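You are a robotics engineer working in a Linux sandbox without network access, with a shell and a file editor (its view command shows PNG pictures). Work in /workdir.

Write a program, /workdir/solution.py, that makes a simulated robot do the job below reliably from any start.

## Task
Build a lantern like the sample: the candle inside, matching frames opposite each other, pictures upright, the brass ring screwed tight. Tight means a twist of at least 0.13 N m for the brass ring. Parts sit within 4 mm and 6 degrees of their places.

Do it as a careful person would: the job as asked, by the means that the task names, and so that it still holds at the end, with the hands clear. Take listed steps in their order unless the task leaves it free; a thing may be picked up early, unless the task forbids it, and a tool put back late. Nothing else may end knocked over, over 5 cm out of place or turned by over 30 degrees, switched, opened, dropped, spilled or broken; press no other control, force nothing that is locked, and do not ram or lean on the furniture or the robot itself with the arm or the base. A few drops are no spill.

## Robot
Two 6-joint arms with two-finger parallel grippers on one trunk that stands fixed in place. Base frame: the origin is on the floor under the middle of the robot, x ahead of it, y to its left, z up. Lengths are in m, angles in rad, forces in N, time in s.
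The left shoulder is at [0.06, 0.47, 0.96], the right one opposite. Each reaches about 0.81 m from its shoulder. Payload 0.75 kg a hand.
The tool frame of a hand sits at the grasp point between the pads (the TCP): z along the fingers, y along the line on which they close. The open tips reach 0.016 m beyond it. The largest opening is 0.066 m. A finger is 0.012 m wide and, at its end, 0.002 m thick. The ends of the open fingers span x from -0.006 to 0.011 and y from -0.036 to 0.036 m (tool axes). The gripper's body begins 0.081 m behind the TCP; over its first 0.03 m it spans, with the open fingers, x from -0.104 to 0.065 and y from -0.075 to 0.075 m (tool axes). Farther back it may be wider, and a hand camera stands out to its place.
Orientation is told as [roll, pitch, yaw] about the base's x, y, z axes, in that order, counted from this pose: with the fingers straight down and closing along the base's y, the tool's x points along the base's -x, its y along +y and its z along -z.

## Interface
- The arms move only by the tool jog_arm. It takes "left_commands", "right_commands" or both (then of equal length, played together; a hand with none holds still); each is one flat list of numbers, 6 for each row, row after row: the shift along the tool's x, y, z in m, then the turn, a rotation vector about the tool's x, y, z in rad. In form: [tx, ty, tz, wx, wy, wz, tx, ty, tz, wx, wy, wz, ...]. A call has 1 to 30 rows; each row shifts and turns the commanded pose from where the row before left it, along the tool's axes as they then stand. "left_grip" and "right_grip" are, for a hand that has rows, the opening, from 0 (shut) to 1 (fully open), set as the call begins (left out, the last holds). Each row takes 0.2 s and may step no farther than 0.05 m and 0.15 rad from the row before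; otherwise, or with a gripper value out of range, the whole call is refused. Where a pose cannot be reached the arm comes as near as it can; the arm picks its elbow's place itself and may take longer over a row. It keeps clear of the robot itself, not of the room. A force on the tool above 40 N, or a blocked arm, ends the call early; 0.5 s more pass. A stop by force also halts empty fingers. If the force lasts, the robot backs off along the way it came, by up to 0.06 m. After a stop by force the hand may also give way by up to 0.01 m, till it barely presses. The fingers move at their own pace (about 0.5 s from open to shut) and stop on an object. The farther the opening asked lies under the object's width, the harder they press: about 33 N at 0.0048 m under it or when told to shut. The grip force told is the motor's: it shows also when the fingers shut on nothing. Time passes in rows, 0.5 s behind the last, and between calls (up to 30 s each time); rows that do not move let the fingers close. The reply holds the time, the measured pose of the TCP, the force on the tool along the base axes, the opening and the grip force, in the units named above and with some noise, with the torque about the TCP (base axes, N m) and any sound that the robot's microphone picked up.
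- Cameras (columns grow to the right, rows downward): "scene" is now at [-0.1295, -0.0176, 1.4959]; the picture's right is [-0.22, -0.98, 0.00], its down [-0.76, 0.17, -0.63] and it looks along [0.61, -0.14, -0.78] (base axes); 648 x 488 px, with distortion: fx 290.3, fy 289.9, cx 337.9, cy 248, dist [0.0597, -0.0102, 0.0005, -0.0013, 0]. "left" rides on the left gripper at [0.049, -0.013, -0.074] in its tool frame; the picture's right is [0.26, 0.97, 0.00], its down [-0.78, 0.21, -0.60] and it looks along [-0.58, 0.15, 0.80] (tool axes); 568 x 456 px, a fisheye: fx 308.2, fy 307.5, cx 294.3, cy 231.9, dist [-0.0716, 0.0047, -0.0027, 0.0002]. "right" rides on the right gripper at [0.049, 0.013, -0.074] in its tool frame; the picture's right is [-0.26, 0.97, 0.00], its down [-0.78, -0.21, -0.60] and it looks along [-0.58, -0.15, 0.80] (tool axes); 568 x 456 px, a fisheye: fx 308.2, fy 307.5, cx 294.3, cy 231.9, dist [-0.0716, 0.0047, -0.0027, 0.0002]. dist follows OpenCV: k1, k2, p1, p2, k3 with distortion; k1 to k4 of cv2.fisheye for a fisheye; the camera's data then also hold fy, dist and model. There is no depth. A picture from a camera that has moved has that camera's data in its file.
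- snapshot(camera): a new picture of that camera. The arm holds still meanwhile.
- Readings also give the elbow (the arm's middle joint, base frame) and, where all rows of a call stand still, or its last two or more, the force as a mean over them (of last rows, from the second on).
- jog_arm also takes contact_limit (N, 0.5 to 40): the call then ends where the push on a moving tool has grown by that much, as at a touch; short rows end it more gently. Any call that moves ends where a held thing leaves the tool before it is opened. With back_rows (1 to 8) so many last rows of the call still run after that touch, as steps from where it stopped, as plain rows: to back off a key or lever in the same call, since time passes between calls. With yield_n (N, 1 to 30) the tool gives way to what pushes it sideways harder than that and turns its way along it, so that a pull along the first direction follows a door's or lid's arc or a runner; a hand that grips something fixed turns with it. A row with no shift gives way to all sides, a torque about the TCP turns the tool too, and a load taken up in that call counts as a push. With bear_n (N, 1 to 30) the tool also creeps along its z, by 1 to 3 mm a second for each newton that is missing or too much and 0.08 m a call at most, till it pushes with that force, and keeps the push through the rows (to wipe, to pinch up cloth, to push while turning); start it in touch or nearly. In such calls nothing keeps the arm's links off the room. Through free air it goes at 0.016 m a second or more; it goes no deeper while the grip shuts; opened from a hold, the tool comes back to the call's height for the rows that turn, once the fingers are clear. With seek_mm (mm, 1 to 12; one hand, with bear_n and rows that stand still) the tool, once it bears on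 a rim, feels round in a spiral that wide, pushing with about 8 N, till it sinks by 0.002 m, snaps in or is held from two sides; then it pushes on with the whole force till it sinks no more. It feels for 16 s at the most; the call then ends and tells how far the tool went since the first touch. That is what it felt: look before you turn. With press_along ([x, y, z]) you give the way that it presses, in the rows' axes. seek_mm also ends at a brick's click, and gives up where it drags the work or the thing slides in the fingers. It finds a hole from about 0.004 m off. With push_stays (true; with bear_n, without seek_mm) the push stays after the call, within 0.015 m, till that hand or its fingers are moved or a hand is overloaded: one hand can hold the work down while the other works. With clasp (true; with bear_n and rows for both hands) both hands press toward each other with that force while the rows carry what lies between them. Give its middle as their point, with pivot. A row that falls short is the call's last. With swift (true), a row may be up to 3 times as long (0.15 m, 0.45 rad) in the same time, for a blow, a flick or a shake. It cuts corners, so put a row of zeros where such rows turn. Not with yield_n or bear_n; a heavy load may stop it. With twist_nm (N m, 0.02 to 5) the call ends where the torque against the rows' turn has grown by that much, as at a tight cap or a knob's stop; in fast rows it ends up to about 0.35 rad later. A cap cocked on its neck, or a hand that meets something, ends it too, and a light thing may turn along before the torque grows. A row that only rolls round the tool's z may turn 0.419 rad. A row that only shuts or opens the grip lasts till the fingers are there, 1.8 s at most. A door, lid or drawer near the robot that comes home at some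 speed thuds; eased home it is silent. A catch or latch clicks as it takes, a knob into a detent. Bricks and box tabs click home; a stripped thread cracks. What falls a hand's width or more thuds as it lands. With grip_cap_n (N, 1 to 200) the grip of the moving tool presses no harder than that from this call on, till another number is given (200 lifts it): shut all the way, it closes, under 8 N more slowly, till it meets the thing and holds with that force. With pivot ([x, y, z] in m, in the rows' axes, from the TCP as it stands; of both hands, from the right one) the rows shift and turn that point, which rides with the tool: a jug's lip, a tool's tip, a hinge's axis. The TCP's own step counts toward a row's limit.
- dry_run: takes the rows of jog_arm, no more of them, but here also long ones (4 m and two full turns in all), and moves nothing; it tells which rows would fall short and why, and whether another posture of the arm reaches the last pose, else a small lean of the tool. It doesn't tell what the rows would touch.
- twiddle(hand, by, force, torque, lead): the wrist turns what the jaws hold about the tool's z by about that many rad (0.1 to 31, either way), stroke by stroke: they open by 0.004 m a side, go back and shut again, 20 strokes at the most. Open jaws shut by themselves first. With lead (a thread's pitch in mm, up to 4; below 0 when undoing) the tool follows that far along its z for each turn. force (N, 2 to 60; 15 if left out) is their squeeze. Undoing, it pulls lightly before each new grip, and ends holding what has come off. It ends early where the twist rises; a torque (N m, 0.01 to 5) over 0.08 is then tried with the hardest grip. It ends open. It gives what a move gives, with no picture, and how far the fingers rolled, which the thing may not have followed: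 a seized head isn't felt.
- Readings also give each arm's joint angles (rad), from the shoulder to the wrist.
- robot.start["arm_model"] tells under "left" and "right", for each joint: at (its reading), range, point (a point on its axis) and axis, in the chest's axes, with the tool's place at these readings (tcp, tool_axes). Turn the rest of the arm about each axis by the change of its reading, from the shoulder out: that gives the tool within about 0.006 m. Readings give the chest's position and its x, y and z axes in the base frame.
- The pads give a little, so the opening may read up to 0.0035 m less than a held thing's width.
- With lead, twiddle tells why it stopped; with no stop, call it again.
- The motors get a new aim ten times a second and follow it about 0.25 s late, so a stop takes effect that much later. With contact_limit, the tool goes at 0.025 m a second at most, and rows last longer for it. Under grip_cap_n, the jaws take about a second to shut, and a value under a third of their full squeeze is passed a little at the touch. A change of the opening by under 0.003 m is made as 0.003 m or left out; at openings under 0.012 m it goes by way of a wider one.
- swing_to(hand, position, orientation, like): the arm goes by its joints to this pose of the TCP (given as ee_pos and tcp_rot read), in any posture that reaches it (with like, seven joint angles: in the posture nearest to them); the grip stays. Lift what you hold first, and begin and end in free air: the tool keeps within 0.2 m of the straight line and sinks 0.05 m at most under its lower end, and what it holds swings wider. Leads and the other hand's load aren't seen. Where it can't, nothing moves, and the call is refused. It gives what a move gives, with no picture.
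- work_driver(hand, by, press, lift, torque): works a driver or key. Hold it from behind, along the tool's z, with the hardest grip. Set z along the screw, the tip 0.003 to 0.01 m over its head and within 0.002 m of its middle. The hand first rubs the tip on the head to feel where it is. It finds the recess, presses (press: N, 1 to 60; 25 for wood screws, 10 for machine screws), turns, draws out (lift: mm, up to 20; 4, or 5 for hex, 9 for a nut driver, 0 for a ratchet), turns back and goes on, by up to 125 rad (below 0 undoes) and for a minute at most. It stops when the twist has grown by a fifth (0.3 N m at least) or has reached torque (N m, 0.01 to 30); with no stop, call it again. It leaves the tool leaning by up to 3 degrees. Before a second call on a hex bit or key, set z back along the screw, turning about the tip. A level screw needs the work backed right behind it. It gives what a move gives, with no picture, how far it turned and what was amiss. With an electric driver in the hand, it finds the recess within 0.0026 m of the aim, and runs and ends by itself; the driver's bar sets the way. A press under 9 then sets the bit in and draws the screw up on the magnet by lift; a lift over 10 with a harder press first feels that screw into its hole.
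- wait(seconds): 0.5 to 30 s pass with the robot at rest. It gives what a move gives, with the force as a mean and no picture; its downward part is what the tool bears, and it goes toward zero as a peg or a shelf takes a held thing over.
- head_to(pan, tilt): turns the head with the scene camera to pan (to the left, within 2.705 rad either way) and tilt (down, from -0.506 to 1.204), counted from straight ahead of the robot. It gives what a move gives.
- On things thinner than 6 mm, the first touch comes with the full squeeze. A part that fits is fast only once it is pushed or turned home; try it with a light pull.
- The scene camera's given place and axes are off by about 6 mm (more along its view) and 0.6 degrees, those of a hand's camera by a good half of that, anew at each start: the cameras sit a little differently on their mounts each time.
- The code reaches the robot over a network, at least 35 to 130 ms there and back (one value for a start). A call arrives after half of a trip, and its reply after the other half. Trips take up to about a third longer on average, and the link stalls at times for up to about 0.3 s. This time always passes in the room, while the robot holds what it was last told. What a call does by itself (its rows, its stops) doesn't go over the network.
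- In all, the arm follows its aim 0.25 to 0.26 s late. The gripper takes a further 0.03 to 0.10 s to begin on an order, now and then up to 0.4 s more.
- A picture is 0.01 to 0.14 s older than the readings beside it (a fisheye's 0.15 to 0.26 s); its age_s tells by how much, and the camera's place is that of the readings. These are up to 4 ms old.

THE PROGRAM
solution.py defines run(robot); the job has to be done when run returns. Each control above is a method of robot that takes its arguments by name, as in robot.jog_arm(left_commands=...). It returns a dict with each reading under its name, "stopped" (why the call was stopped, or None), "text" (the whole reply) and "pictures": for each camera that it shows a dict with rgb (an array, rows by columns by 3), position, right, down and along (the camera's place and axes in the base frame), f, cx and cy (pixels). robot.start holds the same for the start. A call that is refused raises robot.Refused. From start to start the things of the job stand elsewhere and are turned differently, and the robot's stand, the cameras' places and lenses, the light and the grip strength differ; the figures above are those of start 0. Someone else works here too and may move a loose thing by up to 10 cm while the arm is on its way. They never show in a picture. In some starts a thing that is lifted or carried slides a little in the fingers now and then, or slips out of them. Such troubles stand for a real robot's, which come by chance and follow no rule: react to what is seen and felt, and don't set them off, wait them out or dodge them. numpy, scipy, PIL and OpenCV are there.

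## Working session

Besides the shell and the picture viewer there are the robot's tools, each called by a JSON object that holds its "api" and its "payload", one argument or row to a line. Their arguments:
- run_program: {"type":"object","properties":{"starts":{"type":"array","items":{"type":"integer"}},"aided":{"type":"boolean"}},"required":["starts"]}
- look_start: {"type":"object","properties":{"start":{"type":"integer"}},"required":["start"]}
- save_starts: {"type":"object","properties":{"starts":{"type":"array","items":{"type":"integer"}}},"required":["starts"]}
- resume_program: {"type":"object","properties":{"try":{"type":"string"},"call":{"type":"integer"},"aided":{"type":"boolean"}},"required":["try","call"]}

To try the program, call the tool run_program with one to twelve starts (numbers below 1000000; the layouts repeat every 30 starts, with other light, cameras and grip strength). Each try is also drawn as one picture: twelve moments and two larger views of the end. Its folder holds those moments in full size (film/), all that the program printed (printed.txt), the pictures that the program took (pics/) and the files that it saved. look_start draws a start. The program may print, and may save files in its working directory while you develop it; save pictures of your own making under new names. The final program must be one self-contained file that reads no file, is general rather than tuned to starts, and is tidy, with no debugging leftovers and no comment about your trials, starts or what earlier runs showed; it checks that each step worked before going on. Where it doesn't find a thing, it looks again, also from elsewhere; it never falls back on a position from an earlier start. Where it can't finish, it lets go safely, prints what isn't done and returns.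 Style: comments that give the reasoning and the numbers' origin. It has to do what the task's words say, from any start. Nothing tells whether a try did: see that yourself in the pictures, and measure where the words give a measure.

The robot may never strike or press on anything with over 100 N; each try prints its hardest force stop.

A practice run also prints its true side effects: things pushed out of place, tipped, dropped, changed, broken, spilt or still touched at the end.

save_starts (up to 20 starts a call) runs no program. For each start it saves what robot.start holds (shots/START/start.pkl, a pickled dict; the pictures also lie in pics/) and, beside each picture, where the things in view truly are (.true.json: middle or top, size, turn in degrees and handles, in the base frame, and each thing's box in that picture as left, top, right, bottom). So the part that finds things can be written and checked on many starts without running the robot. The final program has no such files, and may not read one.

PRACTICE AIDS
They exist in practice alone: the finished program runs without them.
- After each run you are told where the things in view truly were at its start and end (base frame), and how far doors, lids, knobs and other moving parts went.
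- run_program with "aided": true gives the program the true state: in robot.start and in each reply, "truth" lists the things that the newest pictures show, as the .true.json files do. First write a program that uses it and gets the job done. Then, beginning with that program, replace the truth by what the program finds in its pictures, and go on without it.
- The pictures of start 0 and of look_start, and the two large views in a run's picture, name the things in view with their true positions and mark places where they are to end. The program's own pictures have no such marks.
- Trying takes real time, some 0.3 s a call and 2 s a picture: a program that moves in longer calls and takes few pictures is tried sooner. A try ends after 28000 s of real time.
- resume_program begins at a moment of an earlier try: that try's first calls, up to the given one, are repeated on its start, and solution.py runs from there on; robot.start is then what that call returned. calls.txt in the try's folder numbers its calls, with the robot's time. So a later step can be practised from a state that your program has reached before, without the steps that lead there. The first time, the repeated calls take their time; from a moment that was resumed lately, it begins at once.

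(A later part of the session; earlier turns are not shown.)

```bash
cd /workdir && wc -l src/* && cat src/h_job.py
```

```text
   96 src/a_geometry.py
  307 src/b_arm.py
  248 src/c_shapes.py
  313 src/d_vision.py
   82 src/e_survey.py
  155 src/f_cell.py
  298 src/g_scout.py
  579 src/h_job.py
 2078 total


# ------------------------------------------------------------------ the job

def tilted(point, azimuths=(0,)):
    """Grips at a point, from the upright one to those that reach farther."""
    return [pointing(point, azimuth, tilt * DEG) for azimuth in azimuths
            for tilt in (0, 10, 15, 20, 25, 30, 35, 40, 45, -20, -30, -40)]


# The jaws' opening before a grip, and the least and most that it reads in a
# good one: the width of what is gripped, less up to 4 mm that the pads give.
Jaws = collections.namedtuple('Jaws', 'opening least most')
# How a kind of part is handled: the grips to choose from, the turns that leave
# it the same, the jaws, how deep it sits in its place, from how high over that
# it comes down and by how many degrees askew, and how it is watched meanwhile:
# the height over its place that the other camera looks at, from what distance
# and slant.
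Handling = collections.namedtuple(
    'Handling', 'grips turns jaws deep lift askew watch')
FROM_ABOVE = (0.05, 0.27, 45)
# A fallen post is taken with the fingertips, and lower down where its end
# rests on something. Either end may become its top.
POST_HANDLING = Handling(
    tilted((0, 0, 0.104))
    + [pointing((0, 0, height), 0, tilt * DEG) @ shift(z=-0.012)
       for height in (0.1, 0.075) for tilt in (20, 40, 52, 58)],
    QUARTERS + [shift(z=POST_LONG) @ turn(np.pi * X) @ T for T in QUARTERS],
    Jaws(0.040, 0.012, 0.018), HOLE_DEEP, 0.05, 0, FROM_ABOVE)
# A frame swivels unless its top rail lies across the middle of the pads. It
# comes down between two posts, so a tilted hand holds it nearer to its own
# end of that rail, to stay clear of the post there. Square to the posts it
# would pass their tops by 4 mm; 40 degrees askew it has 11 mm to spare.
FRAME_HANDLING = Handling(
    [pointing((-back * MM, 0, 0.108), 0, tilt * DEG) @ shift(z=-PADS_AT)
     for tilt, back in ((0, 0), (10, 0), (15, 0), (20, 0), (25, 0), (25, 10),
                        (30, 10), (30, 15), (35, 15), (35, 20), (40, 20), (40, 28), (45, 28))],
    HALVES, Jaws(0.034, 0.007, 0.014), HOLE_DEEP, 0.135, 40, FROM_ABOVE)
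CANDLE_HANDLING = Handling(tilted((0, 0, 0.045)),
                           spun(np.eye(4), range(0, 360, 15)), Jaws(0.056, 0.033, 0.04),
                           HOLE_DEEP, 0.04, 0, FROM_ABOVE)
ROOF_HANDLING = Handling(tilted((0, 0, CAP_TOP)), QUARTERS, Jaws(0.056, 0.032, 0.039),
                         SKIRT_DEEP, 0.04, 0, (0.04, 0.31, 70))
# The ring is pinched across its eye, the fingertips just over its nut.
EYE_JAWS = Jaws(0.014, 0.003, 0.007)
NUT_JAWS = Jaws(0.044, 0.020, 0.037)        # they may catch the eye as well
RIB_JAWS = Jaws(0.032, 0.021, 0.026)
# The 0.13 N m asked for, and as much again for friction that the torque's
# reading may hold.
TIGHT = 0.3
TRIES = 5


def spiral(k, pitch):
    """The k-th of some shifts that fill a disc evenly, from its middle out."""
    return shift(*pitch * np.sqrt(k) * level(2.4 * k))


class Job(Scout):

    def __init__(self, robot):
        super().__init__(robot)
        self.done = []          # the names of the parts that sit

    # -------------------------------------------------------------- gripping

    def take(self, arm, thing, grip, jaws):
        """Come down on a thing with open jaws, and shut them on it."""
        arm.grip(jaws.opening)
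        self.travel(arm, thing.T @ grip @ BACK)
        self.measure(arm, thing)
        arm.glide([thing.T @ grip @ shift(z=-back) for back in (0.03, 0.01, 0)])
        NOTE('take miss', arm.miss() * 1e3)
        if jaws is EYE_JAWS:    # the shutting fingertips ride up the nut's dome
            arm.relax()
        arm.grip(0)
        NOTE('width', arm.width, arm.squeeze)
        if not jaws.least < arm.width < jaws.most:
            self.let_go(arm, jaws)
            raise Trouble(f'the jaws have missed the {thing.name}')
        # The jaws bring the thing to their middle and square it to them.
        off = twist_of(inv(thing.T @ grip) @ arm.tool()) * [1, 0, 1, 0, 1, 0]
        arm.load, arm.hold = thing, inv(grip @ twist(off))

    def let_go(self, arm, jaws):
        """Open the jaws and draw them back."""
        if arm.load:
            arm.load.T = arm.tool() @ arm.hold
        if arm.push.any():
            arm.relax()
        arm.load, arm.goal = None, arm.tool()
        arm.grip(max(jaws.opening, arm.width + 8 * MM))
        arm.move(arm.goal @ BACK, step=0.012)

    def sight_load(self, arm, seat, hold_doubt=IN_HAND):
        """See how the load sits in the jaws now; it may have slid."""
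        if arm.dropped():
            raise Trouble(f'the {arm.load.name} has slipped out')
        self.sight(arm, arm.load, seat, hold_doubt)
        arm.hold = inv(arm.tool()) @ arm.load.T

    def park(self, arm):
        if norm(arm.goal[:3, 3] - self.home(arm)[:3, 3]) > 0.02:
            self.travel(arm, self.home(arm))

    # ----------------------------------------------------------------- steps

    def explore(self):
        """Calibrate both arms and find all things. Till then the hands keep
        over the tallest parts, and higher still where the sample may be."""
        left, right = self.link.arms
        for arm in (left, right):
            arm.swing(self.home(arm))
        self.zones += [Body('unseen', Shape().solid(corners), np.eye(4))
                       for corners in (box(1, 2, 0.7, 0.875, 0.7),
                                       box(0.6, 0.4, 0.7, 1.01, 0.45, -0.65))]
        # Each search begins beside the last thing found, the first one in the
        # middle of the table.
        self.base = Body('base', BASE, standing((0.42, -0.04, TABLE), 0), LOOSE)
        self.attempt(self.calibrate, left)
        self.board = Body('board', BOARD, standing(
            self.base.T[:3, 3] + 0.24 * Y, -np.pi / 2), LOOSE)
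        self.attempt(self.find_rack)
        self.park(left)
        self.attempt(self.calibrate, right)

        def beside(thing, x, y, z):
            return standing((thing.T[0, 3] + x, thing.T[1, 3] + y, z), 0)

        self.roof = Body('roof', ROOF, beside(self.base, 0, -0.29, TRAY_FLOOR), LOOSE)
        self.attempt(self.search, right, self.roof)
        sample = Body('sample', ROOF, beside(self.roof, 0, -0.21, SAMPLE_ROOF), LOOSE)
        self.attempt(self.search, right, sample)
        sample.shape = SAMPLE
        self.things += [self.base, self.roof, sample]
        # The roof lies square in the tray, whose left end is for small parts.
        tray = max((self.roof.T @ quarter for quarter in QUARTERS),
                   key=lambda T: T[0, 0])
        self.free_spots = [np.r_[carry(tray, (x, 0.125, 0))[:2], TRAY_FLOOR]
                           for x in (0, 0.04, -0.04)]
        self.roof_spot = np.r_[tray[:2, 3], TRAY_FLOOR]
        self.candle = Body('candle', CANDLE,
                           beside(self.roof, 0.03, 0.125, TRAY_FLOOR), LOOSE)
        self.attempt(self.search, right, self.candle, [self.candle.T])
        self.things.append(self.candle)
        self.zones = [PLATFORM]
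        self.ring = Body('ring', RING, beside(self.roof, -0.04, 0.125, TRAY_FLOOR), doubt(3, 3, 2, 5))

    def bring_base(self):
        """Slide the base to the table's front, between the arms or as near to
        that as the board allows: only there can they reach all its holes. A
        corner then points at the left shoulder, so that no slot is the
        farthest. Nearer than 0.33 m, the robot's stand would hide it from the
        side. It is taken by the rib between a slot and the recess."""
        arm, base = self.right, self.base
        front = carry(self.board.T, BOARD.dots)[:, 0].min()
        spot = Body('spot', BASE, standing(
            (max(front + 0.04, 0.33), self.board.T[1, 3] - 0.25, TABLE), -9 * DEG))
        while spot.gap(self.board) > 0.01 and spot.T[1, 3] < 0.04:
            spot.T = shift(y=2 * MM) @ spot.T
        grips = sorted(tilted((0, 0.031, 0.034), (0, np.pi)),
                       key=lambda T: T[2, 2])
        ends = [spot.T @ quarter for quarter in QUARTERS]
        _, grip, start, _ = self.grasp_for(
            [arm], base, grips, [base.T @ quarter for quarter in QUARTERS],
            ends, RIB_JAWS.opening, 0.04)
        base.relabel(start)
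        self.take(arm, base, grip, RIB_JAWS)
        try:
            self.measure(arm, base)
            end = max((T for T in ends if arm.reaches(T @ grip, 8 * MM)),
                      key=lambda T: T[:3, 0] @ base.T[:3, 0]) @ grip
            arm.move(shift(z=3 * MM) @ arm.goal, shift(z=3 * MM) @ end, end,
                     step=0.01)
        finally:
            self.let_go(arm, RIB_JAWS)
        self.measure(arm, base)
        base.relabel(max((base.T @ quarter for quarter in QUARTERS),
                         key=lambda T: T[0, 0]))
        off = twist_of(inv(spot.T) @ base.T)
        if norm(off[:2]) > 0.015 or abs(off[5]) > 8 * DEG:
            raise Trouble('the base has not come along')

    def fetch(self, part, place, how, arms):
        """Take a part, with a grip in which it can be set into its place."""
        # The jaws must not shut on the eye of a ring that rides on the part.
        starts = [part.T @ T for T in how.turns]
        clear = [T for T in starts
                 if all(abs(T[:3, 1] @ rider.T[:3, 0]) < np.cos(30 * DEG)
                        for rider in part.riders)]
        plan = functools.partial(
            self.grasp_for, arms, part, how.grips, width=how.jaws.opening,
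            lift=how.lift, askew=how.askew,
            ends=[self.base.T @ place @ T for T in how.turns])
        try:
            arm, grip, start, _ = plan(clear)
        except Trouble:
            arm, grip, start, _ = plan(starts)
        NOTE('=====', part.name, arm.hand, 'tilt', round(np.arccos(-grip[2, 2]) / DEG), round(grip[0, 3] * 1e3))
        part.relabel(start)
        self.park(self.other(arm))
        self.take(arm, part, grip, how.jaws)
        if self.carrier(part):
            self.carrier(part).riders.remove(part)
        arm.move(shift(z=0.02) @ arm.goal, step=0.005)
        NOTE('lifted', (arm.tool() - arm.goal)[:3, 3] * 1e3, arm.force)
        arm.grasp = grip
        return arm

    def insert(self, arm, place, how):
        """Set the load into its place on the base. It is dabbed at the hole,
        each time after a new look, and pushed on only while it sinks."""
        deep, top = how.deep, how.lift - how.deep

        def pose(height, askew=0):
            return (self.base.T @ place @ shift(z=deep + height)
                    @ turn(askew * DEG * Z) @ inv(arm.hold))

        def foot():
            return twist_of(inv(self.base.T @ place @ shift(z=deep))
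                            @ arm.tool() @ arm.hold)

        def sinks(aside):
            """Lower it by 6 mm. One that is held up may have caught the hole
            with its chamfer, and then a push and a jiggle bring it in."""
            height = max(foot()[2] - 6 * MM, -deep - 2 * MM)
            arm.push[:] = 0
            arm.move(aside @ pose(height), step=1.2 * MM, rest=1)
            NOTE('try', foot() * 1e3)
            if foot()[2] > max(height + 2.5 * MM, 2 * MM - deep):
                arm.press(3)
                arm.jiggle()
                NOTE('jiggled', foot() * 1e3)
            return foot()[2] < height + 2.5 * MM

        # It is turned to face the other camera, if the arm reaches that.
        goal = self.base.T @ place
        towards = goal[:3, 3] - self.other(arm).shoulder
        askew = max((how.askew, -how.askew), key=lambda angle: (
            arm.reaches(pose(top, angle), 8 * MM),
            abs(towards @ (goal @ turn(angle * DEG * Z))[:3, 1])))
        way_out = [pose(0.018), pose(min(0.04, top), askew), pose(top, askew)]
        there = norm(foot() * [1, 1, 0.3, 0.1, 0.1, 0.1]) < 0.015
        if not there:
            self.travel(arm, way_out[-1])
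        try:
            self.watch(arm, self.base, carry(goal, how.watch[0] * Z), pose(-deep),
                       *how.watch[1:], goal[:3, 1] if askew else None)
            self.sight_load(arm, self.base)
            if askew and not there:
                arm.glide([pose(h, askew) for h in (top - 0.008, 0.09, 0.06)],
                          arm.hold)
                self.sight_load(arm, self.base)
                arm.glide([pose(h, share * askew) for h, share in
                           ((0.05, 0.8), (0.042, 0.6), (0.03, 0.3))], arm.hold)
                NOTE('between', foot() * 1e3)
            arm.glide([pose(0.025), pose(0.018)], arm.hold)
            for dab in range(10):
                # The looks from higher up were clearer, and hold till a touch.
                self.sight_load(arm, self.base, IN_HAND if dab else STILL_HELD)
                aside = spiral(dab, 0.8 * MM)
                arm.glide([aside @ pose(h * MM) for h in (12, 7, 3)], arm.hold)
                NOTE('hover', dab, foot() * 1e3)
                while foot()[2] > 1 * MM - deep and sinks(aside):
                    aside = np.eye(4) if foot()[2] < -5 * MM else aside
                # The pictures may be wrong about its height by 4 mm.
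                if foot()[2] < -0.55 * deep:
                    return
                arm.push[:] = 0
                arm.move(pose(0.018), step=0.006)
            raise Trouble(f'the {arm.load.name} does not go in')
        except Trouble:
            arm.push[:] = 0
            above = [T for T in way_out if T[2, 3] > arm.goal[2, 3] - 0.01]
            arm.move(arm.goal, *above, step=0.012)
            raise

    def sits(self, part):
        """Whether a part was last seen in its place."""
        place = self.base.T @ self.places[part]
        NOTE('final', part.name, round(part.support, 2), twist_of(inv(place) @ part.T) * 1e3)
        return part.support > SURE and in_place(part.T, place)

    def inspect(self, parts):
        """Find some parts on the base anew, from two sides."""
        self.park(self.left)
        views = [self.look_at(self.right, carry(self.base.T, 0.08 * Z), 0.26,
                              azimuth, 35, 0, camera_doubt)
                 for azimuth, camera_doubt in ((-45, FIXED), (25, SURVEYED_CAMERA))]
        if not self.match(views, self.base, LOOSE):
            raise self.lose(self.base)
        for part in parts:
            place = self.base.T @ self.places[part]
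            seen = Body(part.name, part.shape, part.T, SET_DOWN)
            find(views, seen, 0, [part.T, place, shift(z=HOLE_DEEP) @ place],
                 self.rest(part))
            part.T, part.support = seen.T, seen.support

    def mount(self, part, place, how, arms):
        """Bring a part to its place on the base, and see that it sits. One that
        is there already gets a second look before it is taken out again."""
        if part in self.base.riders:
            self.inspect([part])
            if self.sits(part):
                return
            if part.support < SURE:
                self.base.riders.remove(part)
                raise self.lose(part, fallen=True)
        arm = next((arm for arm in arms if arm.load is part), None)
        arm = arm or self.fetch(part, place, how, arms)
        end = self.easiest(arm, part, [self.base.T @ place @ T for T in how.turns],
                           arm.grasp, how.jaws.opening, 2 * MM, how.lift, how.askew)
        if end is None:
            raise Trouble(f'the {part.name} cannot be brought to its place')
        place = self.places[part] = inv(self.base.T) @ end
        self.insert(arm, place, how)
        try:
            self.let_go(arm, how.jaws)
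            part.T = self.base.T @ place
            self.sight(arm, part, self.base, SET_DOWN)
        finally:
            self.base.riders.append(part)
        if not self.sits(part):
            raise Trouble(f'the {part.name} does not sit in its place')
        part.T = self.base.T @ place

    def stand_ring(self):
        """A lying ring is taken by its nut with the hand tilted over the eye,
        and set down with the hand tilted the other way. Where there is no
        room for that, it is first laid down afresh."""
        arm, ring = self.right, self.ring
        for _ in range(4):
            if lean_of(ring.T) < 15 * DEG:
                return
            nut = carry(ring.T, NUT_HIGH / 2 * Z)
            in_nut = inv(standing(nut, heading(-ring.T[:, 2]))) @ ring.T

            def grips(*angles):
                return [inv(in_nut) @ pointing((0, 0, 0), 0, tilt * DEG)
                        @ turn(roll * DEG * Z) @ shift(z=-0.01)
                        for tilt, roll in angles]

            def plan(choice, starts, ends):
                return self.grasp_for([arm], ring, choice, starts, ends,
                                      NUT_JAWS.opening, 0.05)

            slanted = grips((47, 0), (41, 180))
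            upright, lying = (
                [T @ in_nut for spot in self.free_spots
                 for T in spun(shift(*spot) @ middle, range(0, 360, 15))]
                for middle in (shift(z=9 * MM) @ turn(88 * DEG * Y),
                               shift(z=NUT_RADIUS)))
            try:
                _, grip, _, end = plan(slanted, [ring.T], upright)
            except Trouble:
                _, _, end, _ = plan(slanted, lying, upright)
                _, grip, _, end = plan(grips((0, 0), (0, 180)), [ring.T], [end])
            NOTE('===== ring', 'tilt', round(np.arccos(-(ring.T @ grip)[2, 2].clip(-1, 1)) / DEG), round(lean_of(end) / DEG))
            self.take(arm, ring, grip, NUT_JAWS)
            arm.move(shift(z=0.05) @ arm.goal, step=0.01)
            end = end @ inv(arm.hold)
            self.travel(arm, shift(z=0.03) @ end)
            arm.glide([shift(z=h * MM) @ end for h in (15, 6, -2)], arm.hold)
            NOTE('set', arm.miss() * 1e3, arm.width)
            self.let_go(arm, NUT_JAWS)
            self.find_ring()
        raise Trouble('the ring does not stand up')

    def pinch_ring(self):
        """Take the upright ring by its eye, with the wrist turned back."""
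        arm, ring = self.right, self.ring
        grip = pointing((0, 0, 0.028), 0, 0)
        ring.relabel(min((ring.T @ half for half in HALVES), key=lambda T:
                         abs(arm.ik(T @ grip)[5] + 70 * DEG)))
        self.take(arm, ring, grip, EYE_JAWS)

    def start_ring(self):
        """Set the ring on the stud. A nut that is within a millimetre of it
        sinks by 2.5 mm before the thread takes."""
        arm, ring, roof = self.right, self.ring, self.roof
        if not arm.load:
            ring.T = standing(ring.T[:3, 3], heading(ring.T[:, 0]))
            self.pinch_ring()
            arm.move(shift(z=0.09) @ arm.goal, step=0.01)

        # The other camera is to see the eye from about the front, and the
        # wrist is to have a long first stroke before it.
        stud = standing(carry(roof.T, STUD_TOP * Z),
                        heading(roof.T[:3, 3] - self.left.shoulder))
        stud = min(spun(stud, (50, 70, 90, 110, 130, 230, 250, 270, 290, 310)),
                   key=lambda T: abs(arm.ik(T @ inv(arm.hold))[5] + 120 * DEG))

        def place(height):
            return standing(carry(roof.T, (STUD_TOP + height) * Z),
                            heading(stud[:, 0]))

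        def pose(height):
            return place(height) @ inv(arm.hold)

        def foot():
            return twist_of(inv(place(0)) @ arm.tool() @ arm.hold)

        self.travel(arm, pose(0.03))
        self.watch(arm, roof, place(0)[:3, 3], pose(0), 0.27, 65)
        self.sight_load(arm, roof)
        arm.glide([pose(0.02), pose(0.012)], arm.hold)
        for dab in range(14):
            self.sight_load(arm, roof)
            aside = spiral(dab, 0.4 * MM)
            arm.glide([aside @ pose(h * MM) for h in (8, 5, 2)], arm.hold)
            NOTE('hover', foot() * 1e3)
            arm.move(aside @ pose(-4 * MM), step=1 * MM, rest=1)
            NOTE('try', dab, foot() * 1e3)
            self.sight_load(arm, roof)
            NOTE('seen', foot() * 1e3)
            if foot()[2] < -1.5 * MM and norm(foot()[:2]) < 5 * MM:
                roof.riders.append(ring)
                return
            arm.move(pose(0.012), step=0.006)
        raise Trouble('the ring does not go on the stud')

    def turn_ring(self, force):
        """One clockwise stroke, bearing down; True if the ring is tight. The
        steps are short, since the roof turns along once the nut has seated."""
        arm = self.right
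        arm.press(force)
        before = arm.torque[2]
        while arm.aim[5] < 110 * DEG:
            arm.roll(12 * DEG)
            NOTE('  roll', round(arm.aim[5] / DEG), 'lag', round((arm.aim[5] - arm.q[5]) * 1e3, 1), round(before, 2), arm.torque[2], arm.force, arm.width, (arm.tool() - arm.goal)[:3, 3] * 1e3)
            if arm.torque[2] - max(before, 0) > TIGHT:
                return True
        return False

    def screw_ring(self):
        """Screw the ring down by half turns while the roof is in the tray,
        where bearing down on it keeps it from turning along."""
        arm, ring, roof = self.right, self.ring, self.roof
        if ring not in roof.riders:
            if not arm.load:
                self.stand_ring()
            self.start_ring()
        for stroke in range(16):
            if not arm.load:
                self.pinch_ring()
            height = (inv(roof.T) @ ring.T)[2, 3] - CAP_TOP
            NOTE('stroke', stroke, 'height', round(height * 1e3, 1), roof.T[:2, 3] * 1e3, round(heading(roof.T[:, 0]) / DEG, 1))
            try:
                tight = self.turn_ring(min(4 + 2 * stroke, 14))
            finally:
                self.let_go(arm, EYE_JAWS)
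            ring.T = standing(carry(roof.T, (CAP_TOP + np.clip(height - 0.5 * MM, 0, 5 * MM)) * Z), heading(ring.T[:, 0]))
            if tight:
                self.measure(arm, ring)
                NOTE('tight', twist_of(inv(roof.T) @ ring.T) * 1e3)
                if (inv(roof.T) @ ring.T)[2, 3] > CAP_TOP + 2.5 * MM:
                    raise Trouble('the ring jams before it is down')
                return
        raise Trouble('the ring does not get tight')

    # ------------------------------------------------------------- mishaps

    def get_clear(self, arm):
        """Stop pushing, rise from what the hand may touch, and park it."""
        arm.push[:] = 0
        arm.goal = arm.tool()
        if arm.dropped():
            arm.load.T = arm.tool() @ arm.hold
            self.lose(arm.load, fallen=True)
            arm.load = None
        if arm.goal[2, 3] < 1.0:
            arm.move(arm.raised(arm.goal, 0.03), step=0.012)
        if arm.stopped:
            arm.swing(arm.fk(arm.q))
        self.park(arm)

    def recover(self):
        """Get both arms clear, and seek what is not where it was."""
        for arm in self.link.arms:
            self.get_clear(arm)
        for thing in list(self.lost):
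            self.locate(thing)

    def attempt(self, step, *arguments):
        """Do a step. Each step can take up from wherever a mishap left it."""
        for tried in range(TRIES):
            try:
                if tried:
                    self.recover()
                return step(*arguments)
            except Trouble as trouble:
                NOTE('TROUBLE', trouble)
                print(f'Trying again: {trouble}.')
                last = trouble
        raise last

    def set_down(self, arm):
        """Put the load on a free spot, as it hangs in the jaws."""
        hanging = arm.tool() @ arm.hold
        lowest = carry(hanging, arm.load.shape.dots)[:, 2].min()
        spots = [*self.free_spots, self.roof_spot,
                 carry(self.board.T, (-0.17, 0, 0))]
        for spot, T in itertools.product(spots, spun(hanging, range(0, 360, 30))):
            low = shift(*spot - [*T[:2, 3], lowest]) @ T @ inv(arm.hold)
            high = shift(z=0.03) @ low
            if (arm.reaches(low, 8 * MM) and arm.reaches(low @ BACK)
                    and self.room(arm, high, self.obstacles(arm)) > 0.015
                    and self.route(arm, arm.goal, high)):
                self.travel(arm, high)
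                arm.glide([shift(z=h * MM) @ low for h in (15, 6, -2)], arm.hold)
                return self.let_go(arm, Jaws(OPENING, 0, 0))
        raise Trouble(f'there is no room to set the {arm.load.name} down')

    def give_up(self):
        """Set down what is held, and get the hands clear."""
        for arm in self.link.arms:
            try:
                self.get_clear(arm)
                if arm.load:
                    self.set_down(arm)
                    self.park(arm)
            except Trouble as trouble:
                print(f'The {arm.hand} hand stays where it is: {trouble}.')

    def build(self):
        """The ring is screwed on before the roof goes up: twisting it on the
        finished lantern would wring the posts. The posts go in before the
        frames, and the far side before the near one, which would hide it."""
        arms, floor = self.link.arms, BASE_HIGH - HOLE_DEEP

        def put(part, *how):
            self.attempt(self.mount, part, *how)
            self.done.append(part.name)

        self.explore()
        self.attempt(self.bring_base)
        put(self.candle, shift(z=floor), CANDLE_HANDLING, [self.right])
        self.attempt(self.park, self.left)
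        self.attempt(self.find_ring)
        self.things.append(self.ring)
        self.attempt(self.screw_ring)
        self.done.append(self.ring.name)
        # Side 3 is the far one; sides 3 and 1 get one pair, 0 and 2 the other.
        # A frame hangs upright all the way, so its picture stays so.
        posts = self.board.riders[:4]
        frames = [self.board.riders[k] for k in (6, 5, 4, 7)]
        pair = [part for part in frames if part.shape is frames[0].shape]
        frames = [pair[0], *(part for part in frames if part not in pair), pair[1]]
        walls = [(post, QUARTERS[side] @ shift(HOLES_AT, HOLES_AT, floor),
                  POST_HANDLING, arms) for post, side in zip(posts, (3, 2, 0, 1))]
        walls += [(part, QUARTERS[side] @ shift(0, HOLES_AT, floor),
                   FRAME_HANDLING, arms) for part, side in zip(frames, (3, 0, 2, 1))]
        for wall in walls:
            put(*wall)
        # The roof will shut them in, so see that none has been disturbed.
        self.attempt(self.inspect, posts + frames)
        for wall in walls:
            if not self.sits(wall[0]):
                self.done.remove(wall[0].name)
                put(*wall)
        put(self.roof, shift(z=floor + POST_LONG - SKIRT_DEEP), ROOF_HANDLING,
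            [self.right])
        for arm in arms:
            self.attempt(self.park, arm)


PARTS = ['candle', 'ring', 'roof'] + 4 * ['post'] + 2 * ['white frame', 'green frame']


def run(robot):
    job = Job(robot)
    try:
        job.build()
        print('The lantern is built.')
    except Trouble as trouble:
        job.give_up()
        missing = collections.Counter(PARTS) - collections.Counter(job.done)
        print(f'Giving up: {trouble}. Not in place:',
              ', '.join(f'{count} {name}' for name, count in missing.items()))
```

```bash
cd /workdir; cat dev/mk.sh; cat dev/ed.py; cat dev/dbg.py; cat dev/e12.py
```

```text
#!/bin/bash
# usage: mk.sh [extra files]  -> solution.py
cd /workdir; cat src/[a-z]_*.py "$@" > solution.py; python3 -m py_compile solution.py && wc -l solution.py
def sub(f,a,b):
    s=open('/workdir/src/'+f).read(); assert s.count(a)==1,(f,a,s.count(a)); open('/workdir/src/'+f,'w').write(s.replace(a,b))
def between(f,a,b,new):
    s=open('/workdir/src/'+f).read(); assert s.count(a)==1,(f,a,s.count(a)); i=s.index(a); j=s.index(b,i) if b else len(s); open('/workdir/src/'+f,'w').write(s[:i]+new+s[j:])

# ---- development logging (not part of the final program)
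import pickle, time
np.set_printoptions(precision=2, suppress=True, linewidth=170)
LOG = []
CELL = []
_init = Cell.__init__
def _init2(self, robot): _init(self, robot); CELL.append(self)
Cell.__init__ = _init2
_notes = open('notes.txt', 'w')
def NOTE(*a):
    print(f'[{len(LOG)}]', *a, file=_notes, flush=True)
_call = Link.call
def _logged(self, name, **k):
    r = _call(self, name, **k)
    st = {a.hand: dict(q=a.q.copy(), aim=a.aim.copy(), goal=a.goal.copy(), tool=a.tool(), hold=a.hold.copy(), off=a.offsets.copy(), mount=a.mount.copy(), width=a.width, trim=a.trim.copy(), way=a.way.copy()) for a in self.arms}
    if name == 'snapshot' and CELL: st['things'] = [(t.name, t.T.copy(), [a.hand for a in self.arms if a.load is t]) for t in CELL[0].things]
    LOG.append((name, k, r, st))
    if r.get('stopped') or 'out of reach' in r['text'] or 'sound' in r['text'] or 'heard' in r['text']:
        NOTE('  !!', name, [l for l in r['text'].split('\n') if not l.startswith(('left_', 'right_', 'chest', 'head', 'time'))])
    return r
Link.call = _logged
def save_log(robot):
    pickle.dump((robot.start, LOG), open('log.pkl', 'wb'))
_travel = Cell.travel
def _travel_logged(self, arm, goal):
    try: _travel(self, arm, goal)
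    except Trouble:
        obs = self.obstacles(arm)
        def worst(T):
            g, a, b = min((b.gap(o), b.name, o.name) for b in arm.bodies(T) for o in obs); return f'{g*1e3:.0f}:{a}-{b}'
        NOTE('no way', arm.hand, arm.goal[:3, 3], arm.ik(arm.goal), worst(arm.goal), '->', goal[:3, 3], arm.ik(goal), worst(goal))
        for z in max(arm.goal[2, 3], goal[2, 3]) + np.array([0, .06, .12]):
            way = [arm.raised(T, z - T[2, 3]) for T in (arm.goal, goal)]
            P = arm.path(arm.goal, way + [goal])
            NOTE('   ', P and [worst(T) for T in P][::2])
        raise
Cell.travel = _travel_logged
_run = run
def run(robot):
    try: _run(robot)
    finally: save_log(robot)
```

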